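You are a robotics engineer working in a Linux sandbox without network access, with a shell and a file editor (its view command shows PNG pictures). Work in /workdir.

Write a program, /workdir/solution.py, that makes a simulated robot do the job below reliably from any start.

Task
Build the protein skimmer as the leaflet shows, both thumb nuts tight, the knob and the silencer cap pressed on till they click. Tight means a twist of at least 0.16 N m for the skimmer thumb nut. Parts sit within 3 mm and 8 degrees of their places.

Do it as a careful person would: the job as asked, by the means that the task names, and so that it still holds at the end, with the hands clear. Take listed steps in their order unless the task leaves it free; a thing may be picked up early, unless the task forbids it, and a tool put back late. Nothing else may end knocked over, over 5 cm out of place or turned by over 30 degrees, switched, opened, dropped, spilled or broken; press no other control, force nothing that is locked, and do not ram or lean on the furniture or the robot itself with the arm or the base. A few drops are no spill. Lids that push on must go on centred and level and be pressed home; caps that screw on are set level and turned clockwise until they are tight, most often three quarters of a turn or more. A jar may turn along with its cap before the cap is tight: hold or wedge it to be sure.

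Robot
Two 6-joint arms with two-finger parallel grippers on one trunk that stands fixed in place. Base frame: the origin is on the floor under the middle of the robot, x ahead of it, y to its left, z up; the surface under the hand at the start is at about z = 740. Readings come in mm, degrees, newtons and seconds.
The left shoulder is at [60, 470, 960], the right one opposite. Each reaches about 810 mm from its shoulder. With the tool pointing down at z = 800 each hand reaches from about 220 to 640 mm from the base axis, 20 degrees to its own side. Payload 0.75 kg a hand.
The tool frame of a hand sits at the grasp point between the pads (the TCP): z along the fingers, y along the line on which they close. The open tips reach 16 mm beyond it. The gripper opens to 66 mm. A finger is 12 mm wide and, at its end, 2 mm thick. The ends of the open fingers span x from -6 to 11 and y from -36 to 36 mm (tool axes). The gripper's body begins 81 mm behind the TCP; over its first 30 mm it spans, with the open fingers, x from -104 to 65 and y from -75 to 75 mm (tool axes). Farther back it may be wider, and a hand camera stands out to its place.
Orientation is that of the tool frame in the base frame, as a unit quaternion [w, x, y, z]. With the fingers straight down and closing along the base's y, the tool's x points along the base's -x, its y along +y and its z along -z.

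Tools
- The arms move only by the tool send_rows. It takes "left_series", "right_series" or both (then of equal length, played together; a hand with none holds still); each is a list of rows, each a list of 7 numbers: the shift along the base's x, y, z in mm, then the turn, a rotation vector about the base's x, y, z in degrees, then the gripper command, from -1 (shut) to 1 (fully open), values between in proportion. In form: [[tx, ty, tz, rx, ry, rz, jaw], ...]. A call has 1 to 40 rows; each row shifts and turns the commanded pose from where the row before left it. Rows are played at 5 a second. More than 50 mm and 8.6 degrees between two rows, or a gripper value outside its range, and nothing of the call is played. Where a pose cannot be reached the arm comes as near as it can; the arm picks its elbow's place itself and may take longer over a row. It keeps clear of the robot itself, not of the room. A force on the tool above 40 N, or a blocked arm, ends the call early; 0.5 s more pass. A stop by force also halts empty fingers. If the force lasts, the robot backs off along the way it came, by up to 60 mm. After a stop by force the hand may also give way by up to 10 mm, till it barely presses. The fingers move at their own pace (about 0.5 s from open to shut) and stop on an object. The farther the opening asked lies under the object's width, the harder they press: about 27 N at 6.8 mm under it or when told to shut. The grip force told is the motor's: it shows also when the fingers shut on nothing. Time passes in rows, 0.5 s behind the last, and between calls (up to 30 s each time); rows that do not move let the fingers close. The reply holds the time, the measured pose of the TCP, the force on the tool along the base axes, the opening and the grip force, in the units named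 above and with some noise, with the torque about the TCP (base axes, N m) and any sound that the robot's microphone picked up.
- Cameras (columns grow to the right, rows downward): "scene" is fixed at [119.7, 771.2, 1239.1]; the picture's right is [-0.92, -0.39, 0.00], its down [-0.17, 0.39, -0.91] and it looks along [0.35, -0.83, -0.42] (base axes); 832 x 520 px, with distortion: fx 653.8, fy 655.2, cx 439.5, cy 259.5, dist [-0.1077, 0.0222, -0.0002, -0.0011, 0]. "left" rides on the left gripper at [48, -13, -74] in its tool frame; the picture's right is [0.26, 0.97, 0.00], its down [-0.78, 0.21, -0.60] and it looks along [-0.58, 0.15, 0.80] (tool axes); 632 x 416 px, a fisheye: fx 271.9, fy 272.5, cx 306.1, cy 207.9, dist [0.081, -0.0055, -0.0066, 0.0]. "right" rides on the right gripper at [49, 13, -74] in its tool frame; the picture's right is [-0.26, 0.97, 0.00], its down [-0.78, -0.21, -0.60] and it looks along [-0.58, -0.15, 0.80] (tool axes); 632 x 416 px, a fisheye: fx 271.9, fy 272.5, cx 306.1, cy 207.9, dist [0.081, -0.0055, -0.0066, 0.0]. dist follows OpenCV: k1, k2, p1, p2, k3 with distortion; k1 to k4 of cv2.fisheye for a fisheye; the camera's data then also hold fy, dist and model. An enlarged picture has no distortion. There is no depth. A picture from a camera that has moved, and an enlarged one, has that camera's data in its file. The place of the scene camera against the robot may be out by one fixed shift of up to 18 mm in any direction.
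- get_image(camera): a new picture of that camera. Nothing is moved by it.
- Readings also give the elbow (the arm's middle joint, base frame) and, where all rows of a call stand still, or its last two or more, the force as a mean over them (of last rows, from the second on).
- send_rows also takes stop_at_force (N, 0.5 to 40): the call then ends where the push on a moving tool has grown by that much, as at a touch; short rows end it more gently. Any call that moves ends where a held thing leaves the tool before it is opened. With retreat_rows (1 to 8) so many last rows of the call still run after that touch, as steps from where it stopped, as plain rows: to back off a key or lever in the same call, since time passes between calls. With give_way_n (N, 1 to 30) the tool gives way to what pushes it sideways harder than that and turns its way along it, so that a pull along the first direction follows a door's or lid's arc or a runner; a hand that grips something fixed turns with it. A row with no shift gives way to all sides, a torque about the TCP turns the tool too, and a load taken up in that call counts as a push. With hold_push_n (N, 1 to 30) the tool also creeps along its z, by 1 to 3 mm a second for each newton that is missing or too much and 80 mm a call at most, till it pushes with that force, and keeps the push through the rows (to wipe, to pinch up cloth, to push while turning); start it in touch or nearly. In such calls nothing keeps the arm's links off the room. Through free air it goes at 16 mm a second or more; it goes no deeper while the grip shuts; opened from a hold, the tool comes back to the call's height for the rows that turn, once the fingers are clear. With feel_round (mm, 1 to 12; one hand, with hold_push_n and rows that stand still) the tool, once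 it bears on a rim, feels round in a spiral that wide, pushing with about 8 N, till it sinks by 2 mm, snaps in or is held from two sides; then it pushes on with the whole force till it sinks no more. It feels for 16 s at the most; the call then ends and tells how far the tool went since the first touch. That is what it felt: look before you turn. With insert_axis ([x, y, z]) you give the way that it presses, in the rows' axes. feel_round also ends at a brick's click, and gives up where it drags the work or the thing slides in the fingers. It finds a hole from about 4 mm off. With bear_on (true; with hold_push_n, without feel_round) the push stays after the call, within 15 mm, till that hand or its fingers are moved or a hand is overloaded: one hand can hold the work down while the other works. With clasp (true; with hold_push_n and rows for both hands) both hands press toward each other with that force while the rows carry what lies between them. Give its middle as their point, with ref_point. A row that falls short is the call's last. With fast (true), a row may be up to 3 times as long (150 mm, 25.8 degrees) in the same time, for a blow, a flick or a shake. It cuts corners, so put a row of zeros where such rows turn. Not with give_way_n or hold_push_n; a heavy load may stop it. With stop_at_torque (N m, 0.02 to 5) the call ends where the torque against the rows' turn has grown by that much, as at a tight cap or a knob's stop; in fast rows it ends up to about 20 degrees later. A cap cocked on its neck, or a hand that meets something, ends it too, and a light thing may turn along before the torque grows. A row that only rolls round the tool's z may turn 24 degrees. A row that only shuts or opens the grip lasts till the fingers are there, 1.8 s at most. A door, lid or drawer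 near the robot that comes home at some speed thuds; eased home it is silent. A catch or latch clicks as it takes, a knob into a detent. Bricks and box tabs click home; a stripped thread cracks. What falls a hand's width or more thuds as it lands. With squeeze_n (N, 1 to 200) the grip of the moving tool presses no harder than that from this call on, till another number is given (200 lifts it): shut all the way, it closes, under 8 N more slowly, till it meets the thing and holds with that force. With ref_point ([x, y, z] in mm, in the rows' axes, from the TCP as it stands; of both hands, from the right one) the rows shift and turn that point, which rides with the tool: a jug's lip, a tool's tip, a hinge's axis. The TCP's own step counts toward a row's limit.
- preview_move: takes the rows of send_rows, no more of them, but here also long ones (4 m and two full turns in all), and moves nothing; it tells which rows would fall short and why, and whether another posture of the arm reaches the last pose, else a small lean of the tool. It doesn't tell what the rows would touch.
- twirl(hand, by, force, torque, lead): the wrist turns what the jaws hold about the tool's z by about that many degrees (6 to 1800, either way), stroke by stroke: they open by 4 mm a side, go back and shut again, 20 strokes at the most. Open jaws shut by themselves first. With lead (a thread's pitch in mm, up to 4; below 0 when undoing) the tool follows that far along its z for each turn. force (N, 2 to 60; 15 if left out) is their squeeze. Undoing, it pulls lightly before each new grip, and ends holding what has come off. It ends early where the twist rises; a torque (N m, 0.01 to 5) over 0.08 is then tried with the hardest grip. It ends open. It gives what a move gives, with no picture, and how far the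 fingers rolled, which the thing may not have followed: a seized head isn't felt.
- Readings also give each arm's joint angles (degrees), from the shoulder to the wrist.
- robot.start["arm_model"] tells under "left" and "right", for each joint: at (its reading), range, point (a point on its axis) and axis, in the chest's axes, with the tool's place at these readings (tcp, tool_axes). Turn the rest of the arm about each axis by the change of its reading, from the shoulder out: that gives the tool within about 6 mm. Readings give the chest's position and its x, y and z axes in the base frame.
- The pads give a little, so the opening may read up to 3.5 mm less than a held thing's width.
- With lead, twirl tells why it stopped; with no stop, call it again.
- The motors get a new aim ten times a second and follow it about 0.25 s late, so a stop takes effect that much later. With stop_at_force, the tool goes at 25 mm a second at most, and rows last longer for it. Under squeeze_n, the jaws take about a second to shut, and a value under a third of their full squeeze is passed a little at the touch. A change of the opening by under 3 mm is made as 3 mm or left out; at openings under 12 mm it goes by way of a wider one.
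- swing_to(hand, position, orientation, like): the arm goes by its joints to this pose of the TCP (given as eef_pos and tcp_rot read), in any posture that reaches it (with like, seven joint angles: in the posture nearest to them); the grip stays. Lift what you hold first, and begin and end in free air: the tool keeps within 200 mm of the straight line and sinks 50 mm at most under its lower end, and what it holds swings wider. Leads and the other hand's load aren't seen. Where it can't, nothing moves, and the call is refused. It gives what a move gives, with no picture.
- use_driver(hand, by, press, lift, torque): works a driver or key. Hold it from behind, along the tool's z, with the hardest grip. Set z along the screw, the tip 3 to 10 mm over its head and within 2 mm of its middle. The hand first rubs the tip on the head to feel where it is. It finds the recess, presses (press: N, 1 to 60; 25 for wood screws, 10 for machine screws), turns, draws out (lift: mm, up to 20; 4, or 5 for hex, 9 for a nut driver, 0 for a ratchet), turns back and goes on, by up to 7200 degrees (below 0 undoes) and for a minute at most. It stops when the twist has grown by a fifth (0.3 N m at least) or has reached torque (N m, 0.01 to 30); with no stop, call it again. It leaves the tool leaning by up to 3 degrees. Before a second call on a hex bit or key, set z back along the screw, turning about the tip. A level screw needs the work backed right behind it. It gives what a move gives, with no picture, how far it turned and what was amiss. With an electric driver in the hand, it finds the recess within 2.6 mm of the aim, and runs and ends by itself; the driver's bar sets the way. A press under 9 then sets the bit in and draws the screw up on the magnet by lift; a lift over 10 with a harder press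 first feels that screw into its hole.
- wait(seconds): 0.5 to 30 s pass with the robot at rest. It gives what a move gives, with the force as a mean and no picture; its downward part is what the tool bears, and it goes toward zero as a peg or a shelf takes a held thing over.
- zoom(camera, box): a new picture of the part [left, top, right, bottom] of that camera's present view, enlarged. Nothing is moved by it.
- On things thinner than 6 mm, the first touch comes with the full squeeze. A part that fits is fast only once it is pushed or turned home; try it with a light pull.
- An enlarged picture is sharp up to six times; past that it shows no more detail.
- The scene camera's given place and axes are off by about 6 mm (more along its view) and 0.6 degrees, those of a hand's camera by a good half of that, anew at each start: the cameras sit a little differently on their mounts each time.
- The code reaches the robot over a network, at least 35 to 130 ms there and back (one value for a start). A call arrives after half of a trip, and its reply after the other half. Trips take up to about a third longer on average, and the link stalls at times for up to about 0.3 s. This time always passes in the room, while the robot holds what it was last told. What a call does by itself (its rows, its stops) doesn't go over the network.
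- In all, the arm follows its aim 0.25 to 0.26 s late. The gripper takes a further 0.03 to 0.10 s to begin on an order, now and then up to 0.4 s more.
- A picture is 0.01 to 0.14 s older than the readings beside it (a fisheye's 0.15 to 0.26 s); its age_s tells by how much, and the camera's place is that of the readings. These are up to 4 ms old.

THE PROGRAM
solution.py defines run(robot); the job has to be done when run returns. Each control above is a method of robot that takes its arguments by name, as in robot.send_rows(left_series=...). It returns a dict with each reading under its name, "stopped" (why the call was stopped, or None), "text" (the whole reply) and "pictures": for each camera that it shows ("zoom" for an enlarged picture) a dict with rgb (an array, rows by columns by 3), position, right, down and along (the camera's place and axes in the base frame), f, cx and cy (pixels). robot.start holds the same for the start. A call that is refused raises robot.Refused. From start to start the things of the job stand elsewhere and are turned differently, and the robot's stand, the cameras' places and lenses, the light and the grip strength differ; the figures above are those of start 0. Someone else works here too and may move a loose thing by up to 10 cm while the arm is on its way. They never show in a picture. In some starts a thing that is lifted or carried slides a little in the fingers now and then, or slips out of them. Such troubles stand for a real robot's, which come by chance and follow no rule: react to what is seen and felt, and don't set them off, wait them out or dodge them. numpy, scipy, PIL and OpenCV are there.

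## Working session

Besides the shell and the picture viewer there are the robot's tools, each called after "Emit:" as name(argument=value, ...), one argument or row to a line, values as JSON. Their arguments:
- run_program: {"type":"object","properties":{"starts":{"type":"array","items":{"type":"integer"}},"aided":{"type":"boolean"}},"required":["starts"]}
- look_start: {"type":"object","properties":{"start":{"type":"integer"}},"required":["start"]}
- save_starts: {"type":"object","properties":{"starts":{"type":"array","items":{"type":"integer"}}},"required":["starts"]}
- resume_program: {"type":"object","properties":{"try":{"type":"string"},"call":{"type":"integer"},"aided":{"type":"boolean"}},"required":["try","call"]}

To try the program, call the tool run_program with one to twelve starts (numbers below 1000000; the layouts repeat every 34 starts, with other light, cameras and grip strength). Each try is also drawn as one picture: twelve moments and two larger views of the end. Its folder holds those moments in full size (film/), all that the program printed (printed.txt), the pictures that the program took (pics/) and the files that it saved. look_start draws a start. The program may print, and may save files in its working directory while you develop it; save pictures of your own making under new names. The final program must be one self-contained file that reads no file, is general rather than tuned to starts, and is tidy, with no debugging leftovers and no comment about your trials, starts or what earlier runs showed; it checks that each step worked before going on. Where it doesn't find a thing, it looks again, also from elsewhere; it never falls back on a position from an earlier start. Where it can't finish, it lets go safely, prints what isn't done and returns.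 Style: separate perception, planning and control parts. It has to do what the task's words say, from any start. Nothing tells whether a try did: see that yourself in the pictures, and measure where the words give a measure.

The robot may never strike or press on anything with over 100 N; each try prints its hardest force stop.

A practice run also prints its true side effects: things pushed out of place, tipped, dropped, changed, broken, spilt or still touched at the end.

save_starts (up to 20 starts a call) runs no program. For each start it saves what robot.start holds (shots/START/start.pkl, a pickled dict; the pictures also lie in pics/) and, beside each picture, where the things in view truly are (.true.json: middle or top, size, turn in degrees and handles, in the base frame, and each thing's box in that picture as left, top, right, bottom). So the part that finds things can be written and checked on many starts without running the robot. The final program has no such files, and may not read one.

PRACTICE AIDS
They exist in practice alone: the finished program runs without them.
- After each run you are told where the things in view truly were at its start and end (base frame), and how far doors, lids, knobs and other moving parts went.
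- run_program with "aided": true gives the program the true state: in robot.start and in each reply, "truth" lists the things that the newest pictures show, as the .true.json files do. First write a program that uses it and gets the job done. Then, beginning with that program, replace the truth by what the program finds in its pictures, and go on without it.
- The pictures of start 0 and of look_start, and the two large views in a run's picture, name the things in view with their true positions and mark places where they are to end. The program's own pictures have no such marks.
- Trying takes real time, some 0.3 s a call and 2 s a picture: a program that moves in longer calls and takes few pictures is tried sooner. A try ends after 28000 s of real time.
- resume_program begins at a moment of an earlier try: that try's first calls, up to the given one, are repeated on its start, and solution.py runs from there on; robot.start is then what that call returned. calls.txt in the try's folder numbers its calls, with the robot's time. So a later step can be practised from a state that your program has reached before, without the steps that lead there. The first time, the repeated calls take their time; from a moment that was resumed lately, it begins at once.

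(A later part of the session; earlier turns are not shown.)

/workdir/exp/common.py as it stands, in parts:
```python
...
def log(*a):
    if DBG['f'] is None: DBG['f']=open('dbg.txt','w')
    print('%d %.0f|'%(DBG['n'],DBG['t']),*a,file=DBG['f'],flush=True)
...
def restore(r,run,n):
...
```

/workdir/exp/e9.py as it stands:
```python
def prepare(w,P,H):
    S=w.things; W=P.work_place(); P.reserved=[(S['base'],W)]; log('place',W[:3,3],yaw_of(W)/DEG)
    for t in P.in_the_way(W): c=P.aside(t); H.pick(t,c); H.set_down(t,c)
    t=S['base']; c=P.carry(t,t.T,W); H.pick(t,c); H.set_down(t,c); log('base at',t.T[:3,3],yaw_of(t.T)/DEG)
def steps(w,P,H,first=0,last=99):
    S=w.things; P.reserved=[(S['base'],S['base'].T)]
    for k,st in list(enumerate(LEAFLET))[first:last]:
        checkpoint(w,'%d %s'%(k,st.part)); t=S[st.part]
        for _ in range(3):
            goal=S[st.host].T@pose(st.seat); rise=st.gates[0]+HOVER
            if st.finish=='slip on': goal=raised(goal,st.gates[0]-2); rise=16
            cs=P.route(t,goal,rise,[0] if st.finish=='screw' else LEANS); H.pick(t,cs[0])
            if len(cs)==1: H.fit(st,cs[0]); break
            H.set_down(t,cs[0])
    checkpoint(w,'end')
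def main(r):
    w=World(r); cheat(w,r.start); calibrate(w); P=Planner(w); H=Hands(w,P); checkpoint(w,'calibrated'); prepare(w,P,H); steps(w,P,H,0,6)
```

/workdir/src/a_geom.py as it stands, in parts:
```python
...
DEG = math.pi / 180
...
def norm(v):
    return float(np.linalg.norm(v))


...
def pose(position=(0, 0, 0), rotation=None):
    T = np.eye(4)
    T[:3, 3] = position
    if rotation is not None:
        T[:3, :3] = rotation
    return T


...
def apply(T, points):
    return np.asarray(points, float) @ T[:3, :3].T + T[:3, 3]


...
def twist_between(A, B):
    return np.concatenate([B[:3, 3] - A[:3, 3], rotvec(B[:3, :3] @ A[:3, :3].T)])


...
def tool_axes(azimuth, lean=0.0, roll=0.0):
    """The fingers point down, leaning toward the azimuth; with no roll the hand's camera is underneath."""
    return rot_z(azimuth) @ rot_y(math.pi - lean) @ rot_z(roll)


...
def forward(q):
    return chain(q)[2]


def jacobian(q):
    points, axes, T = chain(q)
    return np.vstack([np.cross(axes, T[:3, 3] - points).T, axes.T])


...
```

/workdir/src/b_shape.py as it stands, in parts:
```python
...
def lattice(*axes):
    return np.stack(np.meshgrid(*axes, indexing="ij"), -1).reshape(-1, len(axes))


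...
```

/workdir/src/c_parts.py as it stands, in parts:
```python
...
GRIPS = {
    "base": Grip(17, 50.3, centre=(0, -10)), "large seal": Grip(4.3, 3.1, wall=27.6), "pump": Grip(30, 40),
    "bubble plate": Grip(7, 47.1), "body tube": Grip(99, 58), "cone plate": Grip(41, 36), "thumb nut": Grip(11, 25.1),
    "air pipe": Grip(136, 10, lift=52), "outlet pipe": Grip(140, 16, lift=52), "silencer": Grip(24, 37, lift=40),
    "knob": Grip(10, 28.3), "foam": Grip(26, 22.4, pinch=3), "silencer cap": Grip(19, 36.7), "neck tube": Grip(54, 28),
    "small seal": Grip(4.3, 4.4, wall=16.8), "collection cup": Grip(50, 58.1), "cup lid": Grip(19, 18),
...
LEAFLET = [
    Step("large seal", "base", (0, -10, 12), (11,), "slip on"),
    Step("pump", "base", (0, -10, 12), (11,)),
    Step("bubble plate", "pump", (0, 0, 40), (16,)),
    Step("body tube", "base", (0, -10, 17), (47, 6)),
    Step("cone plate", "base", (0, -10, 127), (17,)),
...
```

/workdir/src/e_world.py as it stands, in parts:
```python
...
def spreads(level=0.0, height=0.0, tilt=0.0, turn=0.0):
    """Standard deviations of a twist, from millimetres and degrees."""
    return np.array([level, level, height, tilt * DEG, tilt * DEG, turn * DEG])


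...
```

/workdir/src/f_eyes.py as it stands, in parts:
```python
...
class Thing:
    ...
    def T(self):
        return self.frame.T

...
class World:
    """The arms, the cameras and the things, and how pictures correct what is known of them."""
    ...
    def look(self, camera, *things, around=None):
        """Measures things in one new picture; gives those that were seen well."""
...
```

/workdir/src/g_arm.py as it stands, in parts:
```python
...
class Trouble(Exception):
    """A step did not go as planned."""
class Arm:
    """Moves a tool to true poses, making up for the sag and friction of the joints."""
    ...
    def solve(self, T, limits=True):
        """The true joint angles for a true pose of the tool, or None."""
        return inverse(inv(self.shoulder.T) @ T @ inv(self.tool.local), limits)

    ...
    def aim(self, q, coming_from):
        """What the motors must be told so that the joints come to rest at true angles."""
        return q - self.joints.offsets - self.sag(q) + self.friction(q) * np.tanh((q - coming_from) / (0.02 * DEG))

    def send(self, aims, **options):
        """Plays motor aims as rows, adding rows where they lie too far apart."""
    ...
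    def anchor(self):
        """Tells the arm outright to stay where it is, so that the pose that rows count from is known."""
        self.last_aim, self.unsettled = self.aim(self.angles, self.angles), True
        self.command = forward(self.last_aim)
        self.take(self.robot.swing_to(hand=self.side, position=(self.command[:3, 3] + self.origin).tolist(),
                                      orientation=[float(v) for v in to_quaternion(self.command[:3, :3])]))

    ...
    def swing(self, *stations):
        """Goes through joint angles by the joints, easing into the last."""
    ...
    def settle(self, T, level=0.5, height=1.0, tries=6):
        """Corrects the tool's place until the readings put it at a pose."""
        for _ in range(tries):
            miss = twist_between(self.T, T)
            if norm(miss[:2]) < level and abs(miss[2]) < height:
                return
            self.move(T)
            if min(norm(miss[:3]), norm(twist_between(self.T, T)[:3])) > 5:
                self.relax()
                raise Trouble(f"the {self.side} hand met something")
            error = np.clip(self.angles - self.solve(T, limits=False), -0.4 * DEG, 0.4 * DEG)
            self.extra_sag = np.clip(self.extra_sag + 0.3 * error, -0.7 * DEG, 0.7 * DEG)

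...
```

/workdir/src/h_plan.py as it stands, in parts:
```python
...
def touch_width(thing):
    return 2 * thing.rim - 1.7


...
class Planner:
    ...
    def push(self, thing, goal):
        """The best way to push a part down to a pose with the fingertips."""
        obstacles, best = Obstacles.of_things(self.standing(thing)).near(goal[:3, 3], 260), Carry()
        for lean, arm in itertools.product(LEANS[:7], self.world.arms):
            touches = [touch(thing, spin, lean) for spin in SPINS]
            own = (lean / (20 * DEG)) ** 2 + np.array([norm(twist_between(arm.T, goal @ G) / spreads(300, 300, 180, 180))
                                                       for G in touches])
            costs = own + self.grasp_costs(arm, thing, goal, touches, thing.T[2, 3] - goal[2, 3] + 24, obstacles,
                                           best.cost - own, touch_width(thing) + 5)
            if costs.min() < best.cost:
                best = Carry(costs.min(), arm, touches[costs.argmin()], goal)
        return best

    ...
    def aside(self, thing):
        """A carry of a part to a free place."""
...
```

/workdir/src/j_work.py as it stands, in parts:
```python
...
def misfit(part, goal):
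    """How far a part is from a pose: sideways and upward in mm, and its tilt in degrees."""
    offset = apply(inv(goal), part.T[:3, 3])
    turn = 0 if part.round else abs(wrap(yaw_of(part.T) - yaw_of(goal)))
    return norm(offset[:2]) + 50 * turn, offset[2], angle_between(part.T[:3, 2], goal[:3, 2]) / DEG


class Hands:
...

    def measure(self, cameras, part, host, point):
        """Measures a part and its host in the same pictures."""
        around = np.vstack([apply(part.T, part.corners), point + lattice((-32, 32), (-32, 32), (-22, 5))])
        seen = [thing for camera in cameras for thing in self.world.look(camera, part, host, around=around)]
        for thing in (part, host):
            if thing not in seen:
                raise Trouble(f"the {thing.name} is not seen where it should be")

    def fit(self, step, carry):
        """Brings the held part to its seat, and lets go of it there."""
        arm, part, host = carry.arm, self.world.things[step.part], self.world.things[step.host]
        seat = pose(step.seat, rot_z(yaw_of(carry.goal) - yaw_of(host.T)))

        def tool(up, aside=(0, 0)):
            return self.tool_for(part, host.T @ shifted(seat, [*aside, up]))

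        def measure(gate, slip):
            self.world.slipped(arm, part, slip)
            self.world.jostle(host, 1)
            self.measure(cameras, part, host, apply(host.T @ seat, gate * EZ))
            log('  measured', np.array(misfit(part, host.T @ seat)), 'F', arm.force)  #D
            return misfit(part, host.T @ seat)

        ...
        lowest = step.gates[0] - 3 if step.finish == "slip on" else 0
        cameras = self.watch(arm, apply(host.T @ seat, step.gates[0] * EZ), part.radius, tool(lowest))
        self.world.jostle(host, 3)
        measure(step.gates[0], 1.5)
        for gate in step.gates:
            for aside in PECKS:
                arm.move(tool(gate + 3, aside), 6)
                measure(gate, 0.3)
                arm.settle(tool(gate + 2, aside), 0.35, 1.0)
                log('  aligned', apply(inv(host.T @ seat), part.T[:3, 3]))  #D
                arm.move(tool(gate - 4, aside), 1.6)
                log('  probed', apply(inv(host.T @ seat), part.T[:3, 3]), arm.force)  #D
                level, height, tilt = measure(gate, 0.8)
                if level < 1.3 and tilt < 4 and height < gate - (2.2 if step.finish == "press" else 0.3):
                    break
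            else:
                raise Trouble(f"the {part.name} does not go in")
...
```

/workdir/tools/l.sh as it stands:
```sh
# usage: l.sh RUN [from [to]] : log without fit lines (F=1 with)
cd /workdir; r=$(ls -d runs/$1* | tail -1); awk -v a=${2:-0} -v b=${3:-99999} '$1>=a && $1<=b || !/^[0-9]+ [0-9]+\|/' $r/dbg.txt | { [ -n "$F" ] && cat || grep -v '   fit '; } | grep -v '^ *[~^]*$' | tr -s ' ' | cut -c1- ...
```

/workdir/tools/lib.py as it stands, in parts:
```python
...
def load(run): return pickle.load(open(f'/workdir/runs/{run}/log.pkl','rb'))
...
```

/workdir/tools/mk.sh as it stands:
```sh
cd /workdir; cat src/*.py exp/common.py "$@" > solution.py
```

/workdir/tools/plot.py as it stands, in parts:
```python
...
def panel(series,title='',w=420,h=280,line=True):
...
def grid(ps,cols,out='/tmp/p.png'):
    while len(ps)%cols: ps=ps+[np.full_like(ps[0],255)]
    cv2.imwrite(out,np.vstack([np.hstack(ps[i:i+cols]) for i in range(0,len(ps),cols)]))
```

View /tmp/m.png

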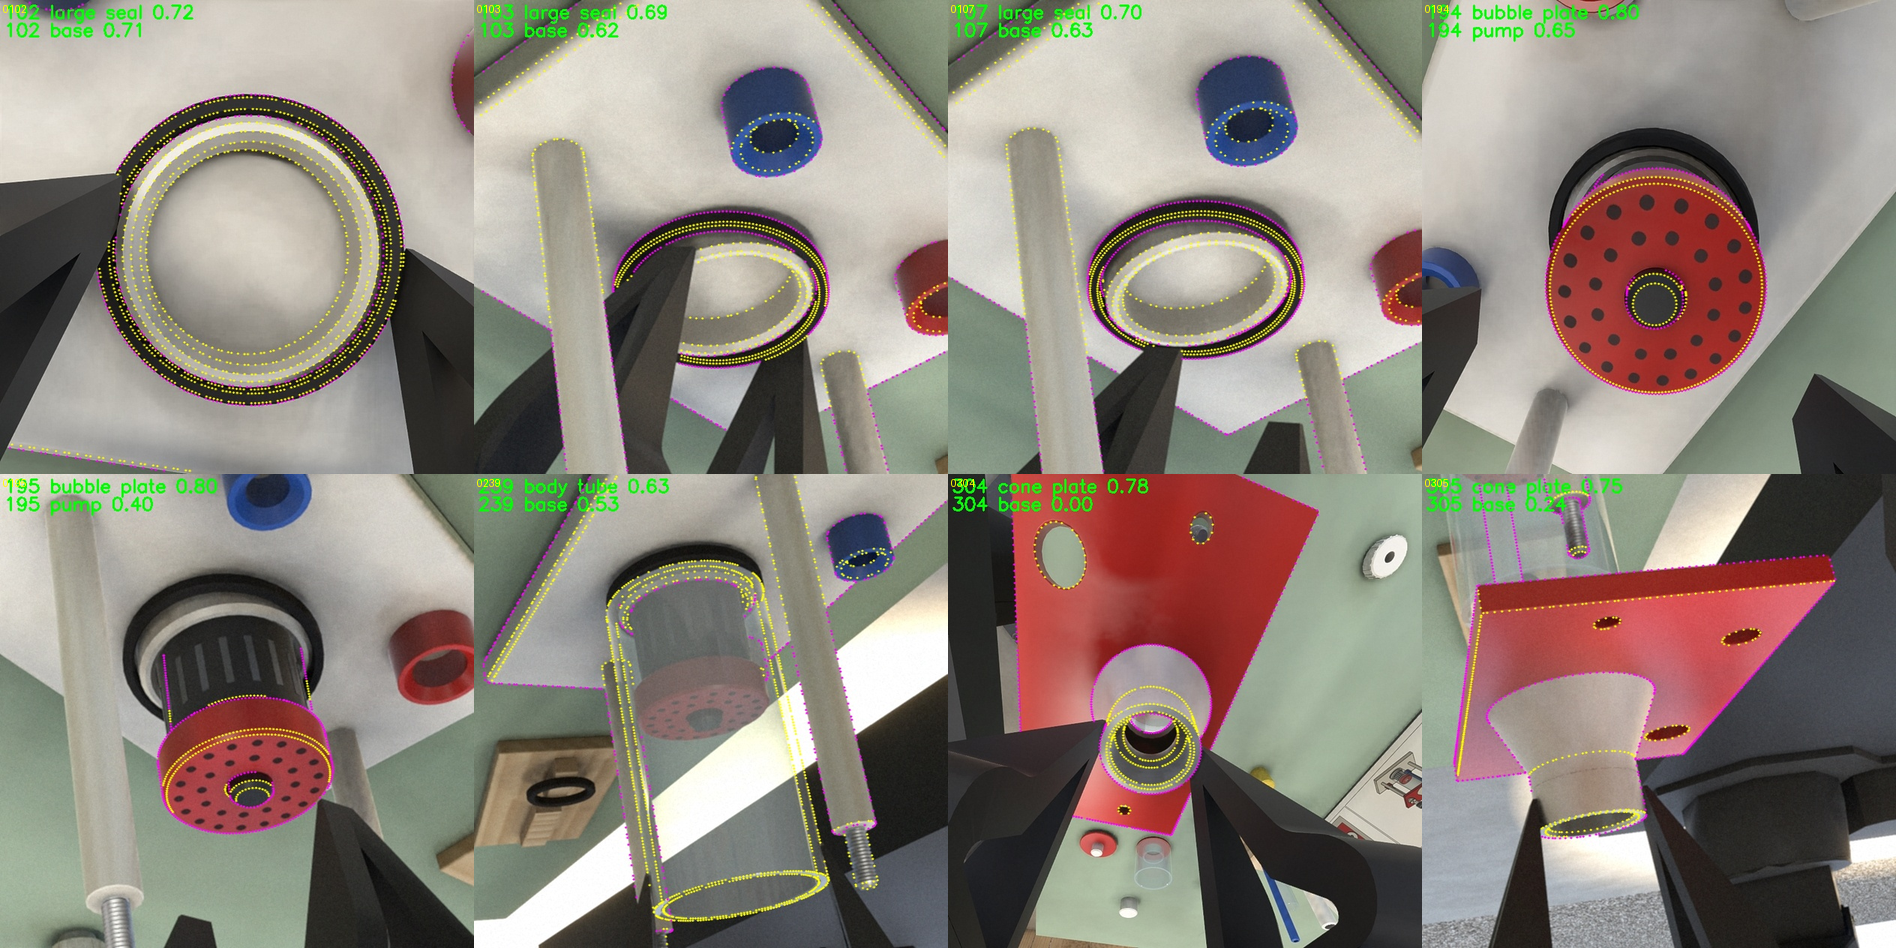

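```bash
cd /workdir; python3 - <<'E'
import sys; sys.path.insert(0,'/workdir/tools')
from lib import *
np.set_printoptions(formatter={'float':lambda v:'%5.2f'%v})
for lo,hi in((129,139),(230,236),(240,250)):
    ref=None
    for e in load('015_start3'):
        if lo<=e['n']<=hi and 'want' in e:
            if ref is None: ref=e['want']
            print(e['n'],e['rows'],'aim',(e['aim']-ref)/DEG,'got',(e['got']-ref)/DEG,'err',(e['got']-e['want'])/DEG,forward(e['got'])[:3,3]-forward(e['want'])[:3,3])
    print(ref/DEG)
E
```

```text
129 2 aim [-0.17 -0.43  0.00  0.07 -0.44 -0.07] got [ 0.13  0.26 -0.14  0.08 -0.26 -0.06] err [ 0.13  0.26 -0.14  0.08 -0.26 -0.06] [-0.70  1.53 -1.54]
133 1 aim [-0.14 -2.18  0.13 -0.33 -0.61  0.37] got [ 0.08  0.29 -0.09 -0.12 -0.02  0.03] err [ 0.05  0.27 -0.21 -0.06  0.15 -0.05] [-0.29  0.16 -1.58]
134 1 aim [-0.15 -2.25  0.19  0.02 -0.65  0.39] got [ 0.06  0.27 -0.09 -0.11 -0.01  0.02] err [ 0.03  0.25 -0.21 -0.04  0.16 -0.06] [-0.17  0.14 -1.39]
135 1 aim [-0.14 -2.33  0.25  0.02 -0.70  0.41] got [ 0.03  0.25 -0.09  0.05 -0.01 -0.01] err [ 0.00  0.23 -0.21  0.12  0.16 -0.09] [-0.28  0.26 -1.20]
136 1 aim [ 0.06 -2.40  0.30 -0.35 -0.74  0.44] got [-0.00  0.26 -0.13  0.04 -0.02 -0.02] err [-0.03  0.23 -0.25  0.11  0.15 -0.10] [ 0.17  0.32 -1.00]
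137 1 aim [ 0.35 -2.47  0.38 -0.39 -0.78  0.47] got [ 0.01  0.14 -0.11 -0.51 -0.15  0.33] err [-0.02  0.11 -0.22 -0.43  0.01  0.25] [ 1.62  0.17  0.01]
138 1 aim [ 0.32 -2.50  0.44  0.06 -0.72  0.03] got [ 0.02 -0.07  0.12 -0.03 -0.41  0.14] err [-0.01 -0.10  0.01  0.06 -0.25  0.06] [ 0.50  0.92  1.03]
139 5 aim [ 0.14 -0.11  0.56 -0.15 -1.47  0.01] got [ 0.02  0.41  0.52  0.01 -1.12 -0.17] err [-0.02 -0.22  0.24  0.07 -0.20 -0.20] [-0.07 -0.14  0.94]
[60.59 39.94 78.97  4.54 49.88 -14.40]
230 1 aim [ 0.33 -1.88 -0.32 -0.37 -0.36  0.42] got [ 0.15 -0.18  0.03 -0.37 -0.05  0.53] err [ 0.15 -0.18  0.03 -0.37 -0.05  0.53] [ 0.64  0.04  1.62]
231 1 aim [-0.23 -0.23 -1.25  0.08 -0.09 -0.05] got [ 0.14 -0.14  0.05  0.11 -0.15  0.15] err [ 0.14 -0.14  0.05  0.11 -0.16  0.15] [ 1.59  0.40  1.23]
232 1 aim [-0.28 -0.19 -1.31 -0.30 -0.03 -0.10] got [ 0.14  0.12 -0.45  0.13  0.36 -0.03] err [ 0.14  0.12 -0.45  0.13  0.34 -0.04] [ 2.00 -0.33  1.11]
233 1 aim [-0.32 -1.81 -0.23 -0.33 -0.36  0.27] got [ 0.13 -0.12 -0.01  0.00 -0.18  0.26] err [ 0.13 -0.12 -0.00  0.00 -0.20  0.25] [ 1.50 -0.11  1.39]
234 1 aim [-0.36 -0.19 -0.73 -0.18 -0.06 -0.16] got [ 0.03 -0.15  0.06  0.21 -0.25 -0.07] err [ 0.04 -0.15  0.07  0.21 -0.28 -0.08] [ 1.03 -0.22  1.32]
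235 1 aim [-0.36 -0.14 -1.22 -0.40  0.03  0.23] got [ 0.04  0.01 -0.23 -0.18  0.17  0.65] err [ 0.04  0.01 -0.22 -0.18  0.14  0.65] [ 0.34 -0.65  0.99]
236 5 aim [-0.23  0.38  0.20  0.01 -1.16 -0.28] got [ 0.00  0.47  0.27  0.04 -1.32 -0.13] err [ 0.01 -0.05 -0.11  0.02 -0.44 -0.11] [ 1.09 -1.79  1.76]
[-62.00 26.97 89.57 -0.81 39.95 -1.36]
240 2 aim [ 0.14 -1.71 -0.18 -0.35 -0.30  0.10] got [-0.17  0.51 -0.34  0.30  0.37 -0.54] err [-0.17  0.51 -0.34  0.30  0.37 -0.54] [-0.83 -0.46 -3.25]
244 1 aim [ 0.15 -1.57 -0.19 -0.35 -0.41  0.07] got [-0.14  0.44 -0.26  0.25  0.37 -0.51] err [-0.15  0.30 -0.25  0.24  0.48 -0.48] [-1.10  0.03 -2.01]
245 1 aim [ 0.20 -1.66 -0.12 -0.42 -0.52  0.19] got [-0.15  0.26  0.14 -0.25 -0.30 -0.05] err [-0.16  0.12  0.15 -0.25 -0.20 -0.02] [-1.97 -0.63 -1.73]
246 1 aim [ 0.25 -1.70 -1.13 -0.00 -0.21  0.12] got [-0.02  0.14  0.02 -0.44 -0.04  0.39] err [-0.04  0.00  0.04 -0.44  0.05  0.43] [-1.29 -0.27 -0.32]
247 1 aim [ 0.24 -1.09 -1.12  0.12 -0.46 -0.29] got [-0.00  0.12 -0.08 -0.16 -0.38  0.29] err [-0.02 -0.01 -0.06 -0.17 -0.29  0.32] [ 0.16 -1.36  0.96]
248 1 aim [ 0.19 -0.48 -0.16  0.17 -0.13 -0.39] got [ 0.01  0.11  0.17  0.02 -0.19  0.16] err [-0.01 -0.02  0.18  0.01 -0.10  0.19] [-0.35  0.59 -0.76]
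249 1 aim [ 0.09 -0.29 -1.18 -0.11 -0.10 -0.45] got [ 0.01  0.14 -0.03  0.05  0.22 -0.22] err [-0.00  0.00 -0.02  0.05  0.31 -0.18] [-0.36  0.80 -0.37]
250 4 aim [ 0.01  0.42  0.17 -0.08 -1.34 -0.07] got [ 0.02  0.55  0.33 -0.09 -0.80 -0.25] err [ 0.01 -0.13 -0.03 -0.11  0.20 -0.19] [-0.24  0.21  1.04]
[-61.87 25.86 91.93 -1.26 36.48 -1.09]
```

```bash
cd /workdir; cat > exp/e10.py <<'E'
def main(r):
    w=World(r); A=w.arms[1]; A.anchor(); q=A.solve(pose([420,-120,930],tool_axes(.7,.17))); A.swing(q); a0=A.aim(q,q)
    def go(d,tag): r.tag=tag; A.send([a0+d*DEG]*3); r.log[-1].update(aim=A.last_aim,got=A.joints.read)
    for j in range(6):
        e=np.eye(6)[j]; go(0*e,'z')
        for v in list(np.arange(1,17)*.07)+list(1.12-np.arange(1,9)*.14): go(v*e,j)
    rng=np.random.default_rng(1)
    for k in range(16):
        r.tag='pre'; A.send([a0-(1.5+.3*rng.random(6))*DEG*[1,1,-1,1,-1,1]]); go(np.zeros(6),'rep')
E
sh tools/mk.sh exp/e10.py
```

```text
(no output)
```

Emit:
run_program(
  starts=[3],
  aided=true,
)

```text
start 3: the program ran to its end; ended at 212 s after 184 calls; force stops 0; side effects: none; picture: runs/016_start3/film.png
truly, at the start (base frame, mm): skimmer base middle [405.0, 3.0, 812.0], turned -170.0 degrees; large seal middle [278.0, 281.0, 759.0], turned -80.0 degrees; skimmer pump middle [330.0, -129.0, 768.0], turned -18.0 degrees; bubble plate middle [416.0, 174.0, 746.0], turned 84.0 degrees; body tube middle [558.0, 72.0, 795.0], turned 22.0 degrees; cone plate middle [585.0, 306.0, 765.0], turned 169.0 degrees; outlet pipe middle [556.0, -178.0, 823.0], turned -96.0 degrees; air pipe middle [550.0, -228.0, 820.0], turned -96.0 degrees; air silencer middle [461.0, -208.0, 758.0], turned 146.0 degrees; silencer foam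 middle [487.0, -105.0, 756.0], turned 20.0 degrees; neck tube middle [632.0, -297.0, 772.0], turned -82.0 degrees; small seal middle [292.0, 203.0, 759.0], turned -80.0 degrees; collection cup middle [392.0, -288.0, 770.0], turned -70.0 degrees; cup lid middle [301.0, -297.0, 753.0], turned -97.0 degrees; skimmer thumb nut middle [474.0, 114.0, 748.0], turned 1.0 degrees; skimmer thumb nut middle [408.0, -137.0, 748.0], turned -145.0 degrees
truly, at the end (base frame, mm): skimmer base middle [405.0, 3.0, 812.0], turned -170.0 degrees; large seal middle [278.0, 281.0, 759.0], turned -80.0 degrees; skimmer pump middle [330.0, -129.0, 768.0], turned -18.0 degrees; bubble plate middle [416.0, 174.0, 746.0], turned 84.0 degrees; body tube middle [558.0, 72.0, 795.0], turned 22.0 degrees; cone plate middle [585.0, 306.0, 765.0], turned 169.0 degrees; outlet pipe middle [556.0, -178.0, 823.0], turned -96.0 degrees; air pipe middle [550.0, -228.0, 820.0], turned -96.0 degrees; air silencer middle [461.0, -208.0, 758.0], turned 146.0 degrees; silencer foam middle [487.0, -105.0, 756.0], turned 20.0 degrees; neck tube middle [632.0, -297.0, 772.0], turned -82.0 degrees; small seal middle [292.0, 203.0, 759.0], turned -80.0 degrees; collection cup middle [392.0, -288.0, 770.0], turned -70.0 degrees; cup lid middle [301.0, -297.0, 753.0], turned -97.0 degrees; skimmer thumb nut middle [474.0, 114.0, 748.0], turned 1.0 degrees; skimmer thumb nut middle [408.0, -137.0, 748.0], turned -145.0 degrees
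```

```bash
cd /workdir; cat > /tmp/t.py <<'E'
import sys; sys.path.insert(0,'/workdir/tools')
from lib import *
L=[e for e in load('016_start3') if 'aim' in e and e['tag'] is not None]; a0=L[0]['aim']
def eff(e):
    r=e['rep']; F=np.r_[r.get('right_mean force',r['right_force']),np.array(r['right_ft_torque'])*1000]
    return (e['got']-a0-jacobian(e['got']).T@F/Arm.STIFFNESS)/DEG
ps=[]
for j in range(6):
    E=[e for e in L if e['tag']==j]; n=np.arange(len(E)); G=np.array([(e['got']-E[0]['got'])/DEG for e in E]); X=np.array([eff(e)-eff(E[0]) for e in E])
    ps.append(panel([(n,G[:,0]),(n,X[:,1]),(n,X[:,2]),(n,G[:,3]),(n,G[:,4]),(n,G[:,5]),(n,[(e['aim']-a0)[j]/DEG for e in E])],'ramp j%d b0 g1e r2e o3 p4 t5'%j,600,380))
grid(ps,3)
E=[e for e in L if e['tag']=='rep']
print(np.array([(e['got']-a0)/DEG for e in E])); print(np.std([forward(e['got'])[:3,3] for e in E],0))
E
python3 /tmp/t.py
```

```text
[[-0.25  0.52  0.82  0.06  0.31 -0.38]
 [-0.04  0.57  0.53 -0.16  0.18  0.02]
 [ 0.04  0.26  1.14 -0.4   0.2  -0.03]
 [-0.23  0.47  0.98 -0.09  0.33 -0.3 ]
 [-0.26  0.09  1.58  0.07 -0.17 -0.41]
 [-0.31  0.52  0.72 -0.1   0.25 -0.4 ]
 [-0.31  0.72  0.6   0.12  0.37 -0.42]
 [-0.28  0.67  0.49  0.08  0.88 -0.4 ]
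 [-0.36  0.54  0.73  0.02  0.35 -0.48]
 [-0.33  0.38  0.86 -0.09  0.61 -0.56]
 [-0.15  0.4   0.79 -0.12  0.3  -0.04]
 [-0.06  0.56  0.79 -0.27  0.26  0.08]
 [-0.25  0.55  0.74  0.01  0.45 -0.22]
 [-0.27  0.62  0.77 -0.09  0.17 -0.1 ]
 [-0.38  0.56  0.86 -0.01  0.24 -0.33]
 [-0.52  0.55  0.66  0.22  0.6  -0.7 ]]
[0.77 0.9  0.57]
```

View /tmp/p.png

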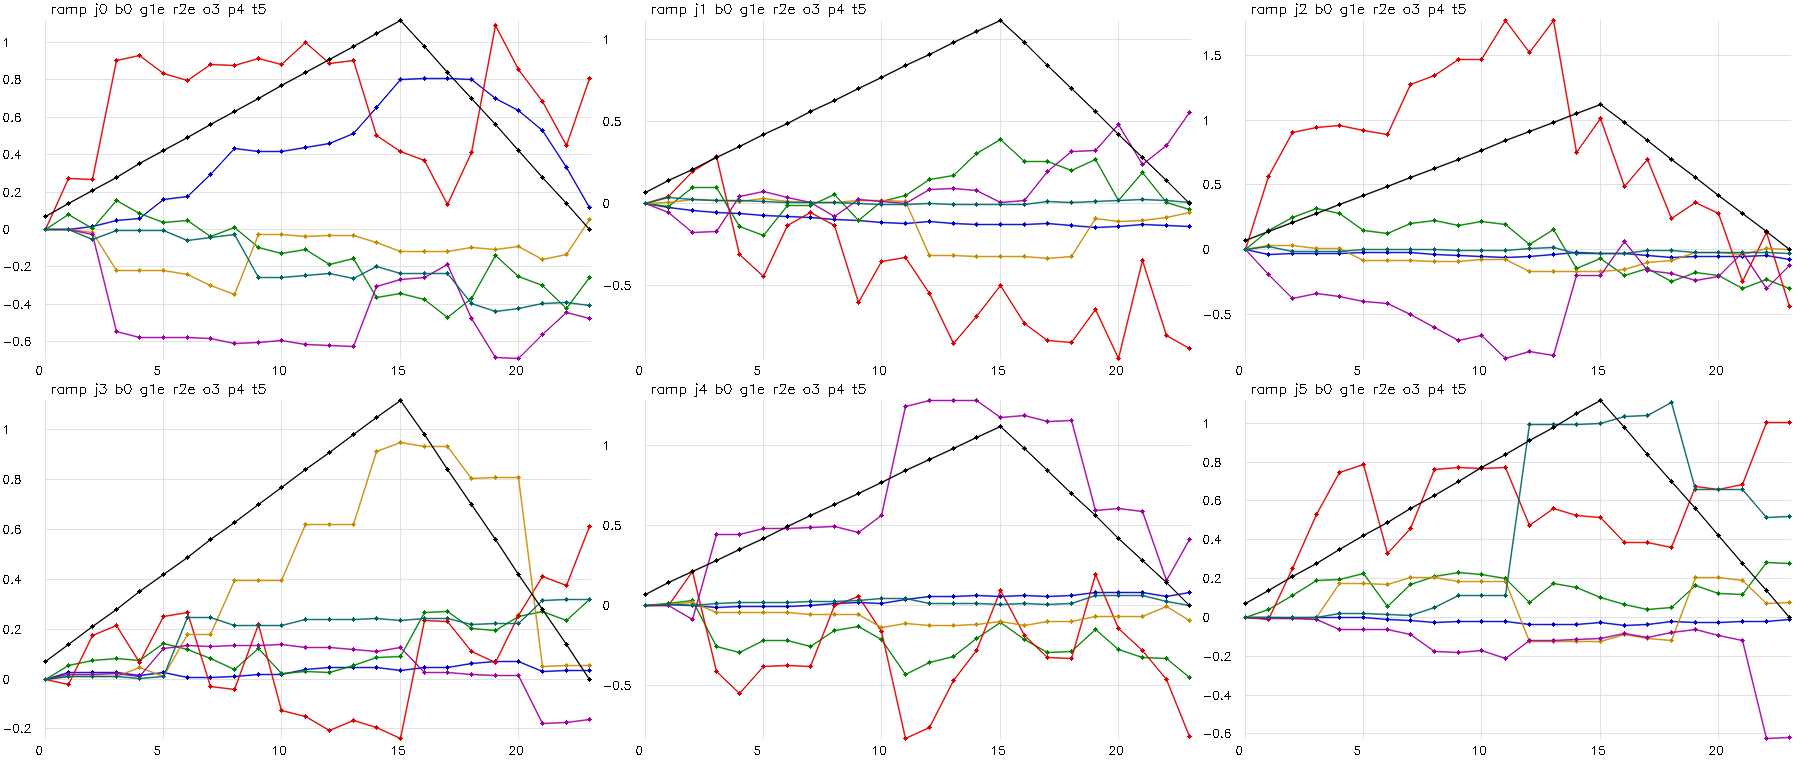

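```bash
cd /workdir; python3 - <<'E'
s=open('src/g_arm.py').read()
s=s.replace("self.extra_sag = np.clip(self.extra_sag + 0.3 * error, -0.7 * DEG, 0.7 * DEG)","self.extra_sag = 0.9 * self.extra_sag + 0.25 * error").replace("tries=6","tries=5")
open('src/g_arm.py','w').write(s)
s=open('src/h_plan.py').read()
s=s.replace("    return 2 * thing.rim - 1.7\n","    return 2 * thing.rim - (4 if GRIPS[thing.kind].wall else 1.7)\n")
s=s.replace('''            own = (lean / (20 * DEG)) ** 2 + np.array([norm(twist_between(arm.T, goal @ G) / spreads(300, 300, 180, 180))
                                                       for G in touches])
''','''            own = (lean / (20 * DEG)) ** 2 + np.array([
                norm(twist_between(arm.T, goal @ G) / spreads(300, 300, 180, 180))
                + (np.cross(thing.T[:3, 2], (goal @ G)[:3, 1])[2] / (3 * DEG)) ** 2 for G in touches])
''').replace("to a pose with the fingertips.","to a pose with the fingertips, one of them on its higher side.")
open('src/h_plan.py','w').write(s)
s=open('src/j_work.py').read()
s=s.replace("arm.settle(tool(gate + 2, aside), 0.35, 1.0)","arm.settle(tool(gate + 2, aside), 0.55, 1.5, 4)")
a=s.index("    def measure(self"); b=s.index("    def fit(")
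s=s[:a]+'''    def measure(self, cameras, part, host, point):
        """Measures a part and its host from the working hand and from aside."""
        around = np.vstack([apply(part.T, part.corners), point + lattice((-32, 32), (-32, 32), (-22, 5))])
        seen = self.world.look(cameras[0], part, host, around=around)
        if host.round:
            seen += self.world.look(cameras[1], part, host, around=around)
        else:
            seen += self.world.look(cameras[1], host) + self.world.look(cameras[1], part)
        for thing in (part, host):
            if thing not in seen:
                raise Trouble(f"the {thing.name} is not seen where it should be")

'''+s[b:]
open('src/j_work.py','w').write(s)
E
cat > exp/r2.py <<'E'
def main(r):
    w=restore(r,'015_start3',107); P=Planner(w); H=Hands(w,P)
    for k in range(3):
        H.push(LEAFLET[0])
        if misfit(w.things['large seal'],w.things['base'].T@pose(LEAFLET[0].seat))[1]<1: break
    steps(w,P,H,1,6)
E
sh tools/mk.sh exp/e9.py exp/r2.py
```

```text
(no output)
```

Emit:
resume_program(
  try="015_start3",
  call=107,
)

```text
start 3: the program crashed; ended at 420 s after 313 calls; force stops 0; side effects: sk head is still touched; picture: runs/017_start3/film.png
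truly, at the start (base frame, mm): skimmer base middle [405.0, 3.0, 812.0], turned -170.0 degrees; large seal middle [278.0, 281.0, 759.0], turned -80.0 degrees; skimmer pump middle [330.0, -129.0, 768.0], turned -18.0 degrees; bubble plate middle [416.0, 174.0, 746.0], turned 84.0 degrees; body tube middle [558.0, 72.0, 795.0], turned 22.0 degrees; cone plate middle [585.0, 306.0, 765.0], turned 169.0 degrees; outlet pipe middle [556.0, -178.0, 823.0], turned -96.0 degrees; air pipe middle [550.0, -228.0, 820.0], turned -96.0 degrees; air silencer middle [461.0, -208.0, 758.0], turned 146.0 degrees; silencer foam middle [487.0, -105.0, 756.0], turned 20.0 degrees; neck tube middle [632.0, -297.0, 772.0], turned -82.0 degrees; small seal middle [292.0, 203.0, 759.0], turned -80.0 degrees; collection cup middle [392.0, -288.0, 770.0], turned -70.0 degrees; cup lid middle [301.0, -297.0, 753.0], turned -97.0 degrees; skimmer thumb nut middle [474.0, 114.0, 748.0], turned 1.0 degrees; skimmer thumb nut middle [408.0, -137.0, 748.0], turned -145.0 degrees
truly, at the end (base frame, mm): skimmer base middle [305.0, -1.0, 812.0], turned 90.0 degrees; large seal middle [315.0, -1.0, 755.0], turned -40.0 degrees; skimmer pump middle [316.0, 0.0, 780.0], turned 0.0 degrees; bubble plate middle [316.0, 0.0, 798.0], turned 60.0 degrees; body tube middle [316.0, 0.0, 812.0], turned 0.0 degrees; cone plate middle [305.0, -2.0, 909.0], turned 90.0 degrees; outlet pipe middle [556.0, -178.0, 823.0], turned -96.0 degrees; air pipe middle [550.0, -228.0, 820.0], turned -96.0 degrees; air silencer middle [461.0, -208.0, 758.0], turned 146.0 degrees; silencer foam middle [487.0, -105.0, 756.0], turned 20.0 degrees; neck tube middle [632.0, -297.0, 772.0], turned -82.0 degrees; small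 seal middle [292.0, 203.0, 759.0], turned -80.0 degrees; collection cup middle [392.0, -288.0, 770.0], turned -70.0 degrees; cup lid middle [301.0, -297.0, 753.0], turned -97.0 degrees; skimmer thumb nut middle [474.0, 114.0, 748.0], turned 1.0 degrees; skimmer thumb nut middle [408.0, -137.0, 748.0], turned -145.0 degrees
```

```bash
cd /workdir; W=420 sh tools/l.sh 017 | grep -v "measured\|^left_\|^right_\|^chest\| at \[\|CHECKP"; ls runs/017*/ck*
```

```text
107 0| push large seal left lean -28
119 154| width 50.9
120 155| sink 0 [ 0.26 -0.18 2.48] [-3.1 5.5 8.1]
121 156| sink 0 [ 0.21 -0.13 2.27] [-7.1 10.9 6.8]
122 157| sink 5 [ 0.13 -0.14 0.57] [ 2.4 -4.5 12. ]
123 158| pressed 6 [ 0.38 -0.33 0.73] [-2.9 2.9 12.6]
133 164| PUSHED large seal [ 0.43 -0.05 -0.3 ] tilt 0.2
133 164| pick pump right lean 10 cost 1.0
141 177| width 38.7
157 194| aligned [-0.22 -0.08 13.6 ]
158 196| probed [-1.17 -3.42 3.54] [-4.2 -6.9 2.5]
163 199| sink 0 [ 0.31 -0.15 0.04] [ -6.4 -13.1 2.8]
164 200| pressed 6 [ 0.38 0.03 -0.08] [-2.9 -6.4 9. ]
175 207| DONE pump [0.14 0.71 0.14] tilt 0.4
175 207| pick bubble plate left lean 0 cost 0.1
184 224| width 46.0
198 239| aligned [ 0.03 -0.21 18.33]
199 241| probed [1.06 0.94 9. ] [-1.1 1.6 3. ]
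207 246| aligned [ 0.03 0.16 17.73]
208 247| probed [ 1.22 1.35 10.82] [ 0.7 -1.5 2.9]
212 250| sink 0 [-0.14 1.48 1.02] [ 0.9 -1.5 5.2]
213 251| sink 0 [-0.08 1.32 1.27] [ 5.5 -9.5 0.5]
214 252| sink 5 [0.06 1.15 0.99] [-5.5 10.9 9.5]
215 253| sink 10 [ 0.33 0.65 -0.17] [-4.8 8.4 14.3]
216 254| pressed 10 [ 0.25 0.7 -0.34] [-4.7 6.5 14.9]
225 260| DONE bubble plate [ 0.03 -0.38 0.65] tilt 2.3
225 260| pick body tube left lean 20 cost 0.5
238 275| width 56.7
256 295| aligned [-0.37 -0.87 48.03]
257 297| probed [ 0.36 1.18 40.92] [-0.1 1.9 1.3]
268 305| aligned [ 0.13 -0.65 7.61]
269 306| probed [-0.03 2.03 0.2 ] [-2.3 4.1 4.2]
274 310| pressed 6 [-0.16 1.1 0.27] [-1. 3.8 9.1]
285 317| DONE body tube [0.95 0.13 0.48] tilt 0.3
285 317| pick cone plate left lean 0 cost 0.0
297 332| width 35.5
315 350| aligned [-0.18 -0.58 17.83]
316 351| probed [ 0.19 -0.7 16.64] [ 1.2 -1.9 6.6]
327 358| aligned [-0.34 0.16 18.48]
328 359| probed [-1.25 -1.09 17.27] [ 5.7 -10. 7.8]
337 363| aligned [-0.07 -0.49 18.04]
338 366| probed [ 0.37 -0.84 16.95] [ 6.8 -12.8 2.1]
351 374| aligned [-1.36 -0.88 20.57]
352 375| probed [-0. -1.54 17.18] [-2.3 4. 4.4]
365 383| aligned [ 0.24 -1.73 19.05]
366 385| probed [ 0.59 -0.65 16.52] [ 4.6 -6.1 8.3]
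379 393| aligned [ 0.65 -1.08 17.33]
380 394| probed [-0.76 -1.65 17.12] [ 6.8 -14. 2.9]
393 403| aligned [-0.21 1.11 18.63]
394 404| probed [-0.92 0.15 16.93] [ 0.4 -0.6 9.6]
404 410| aligned [ 0.58 1.2 17.62]
405 411| probed [ 1.04 1. 16.34] [ 7. -14. -0.4]
415 417| aligned [ 0.51 -1.58 18.59]
416 418| probed [ 0.17 -1.61 16.87] [-0.2 1.2 7. ]
420 419| Traceback (most recent call last):
 File "solution.py", line 1804, in run
 try: main(rec)
 File "solution.py", line 1873, in main
 steps(w,P,H,1,6)
 File "solution.py", line 1863, in steps
 if len(cs)==1: H.fit(st,cs[0]); break
 File "solution.py", line 1689, in fit
 raise Trouble(f"the {part.name} does not go in")
<run_path>.Trouble: the cone plate does not go in
runs/017_start3/ck_133.pkl
runs/017_start3/ck_175.pkl
runs/017_start3/ck_225.pkl
runs/017_start3/ck_285.pkl
```

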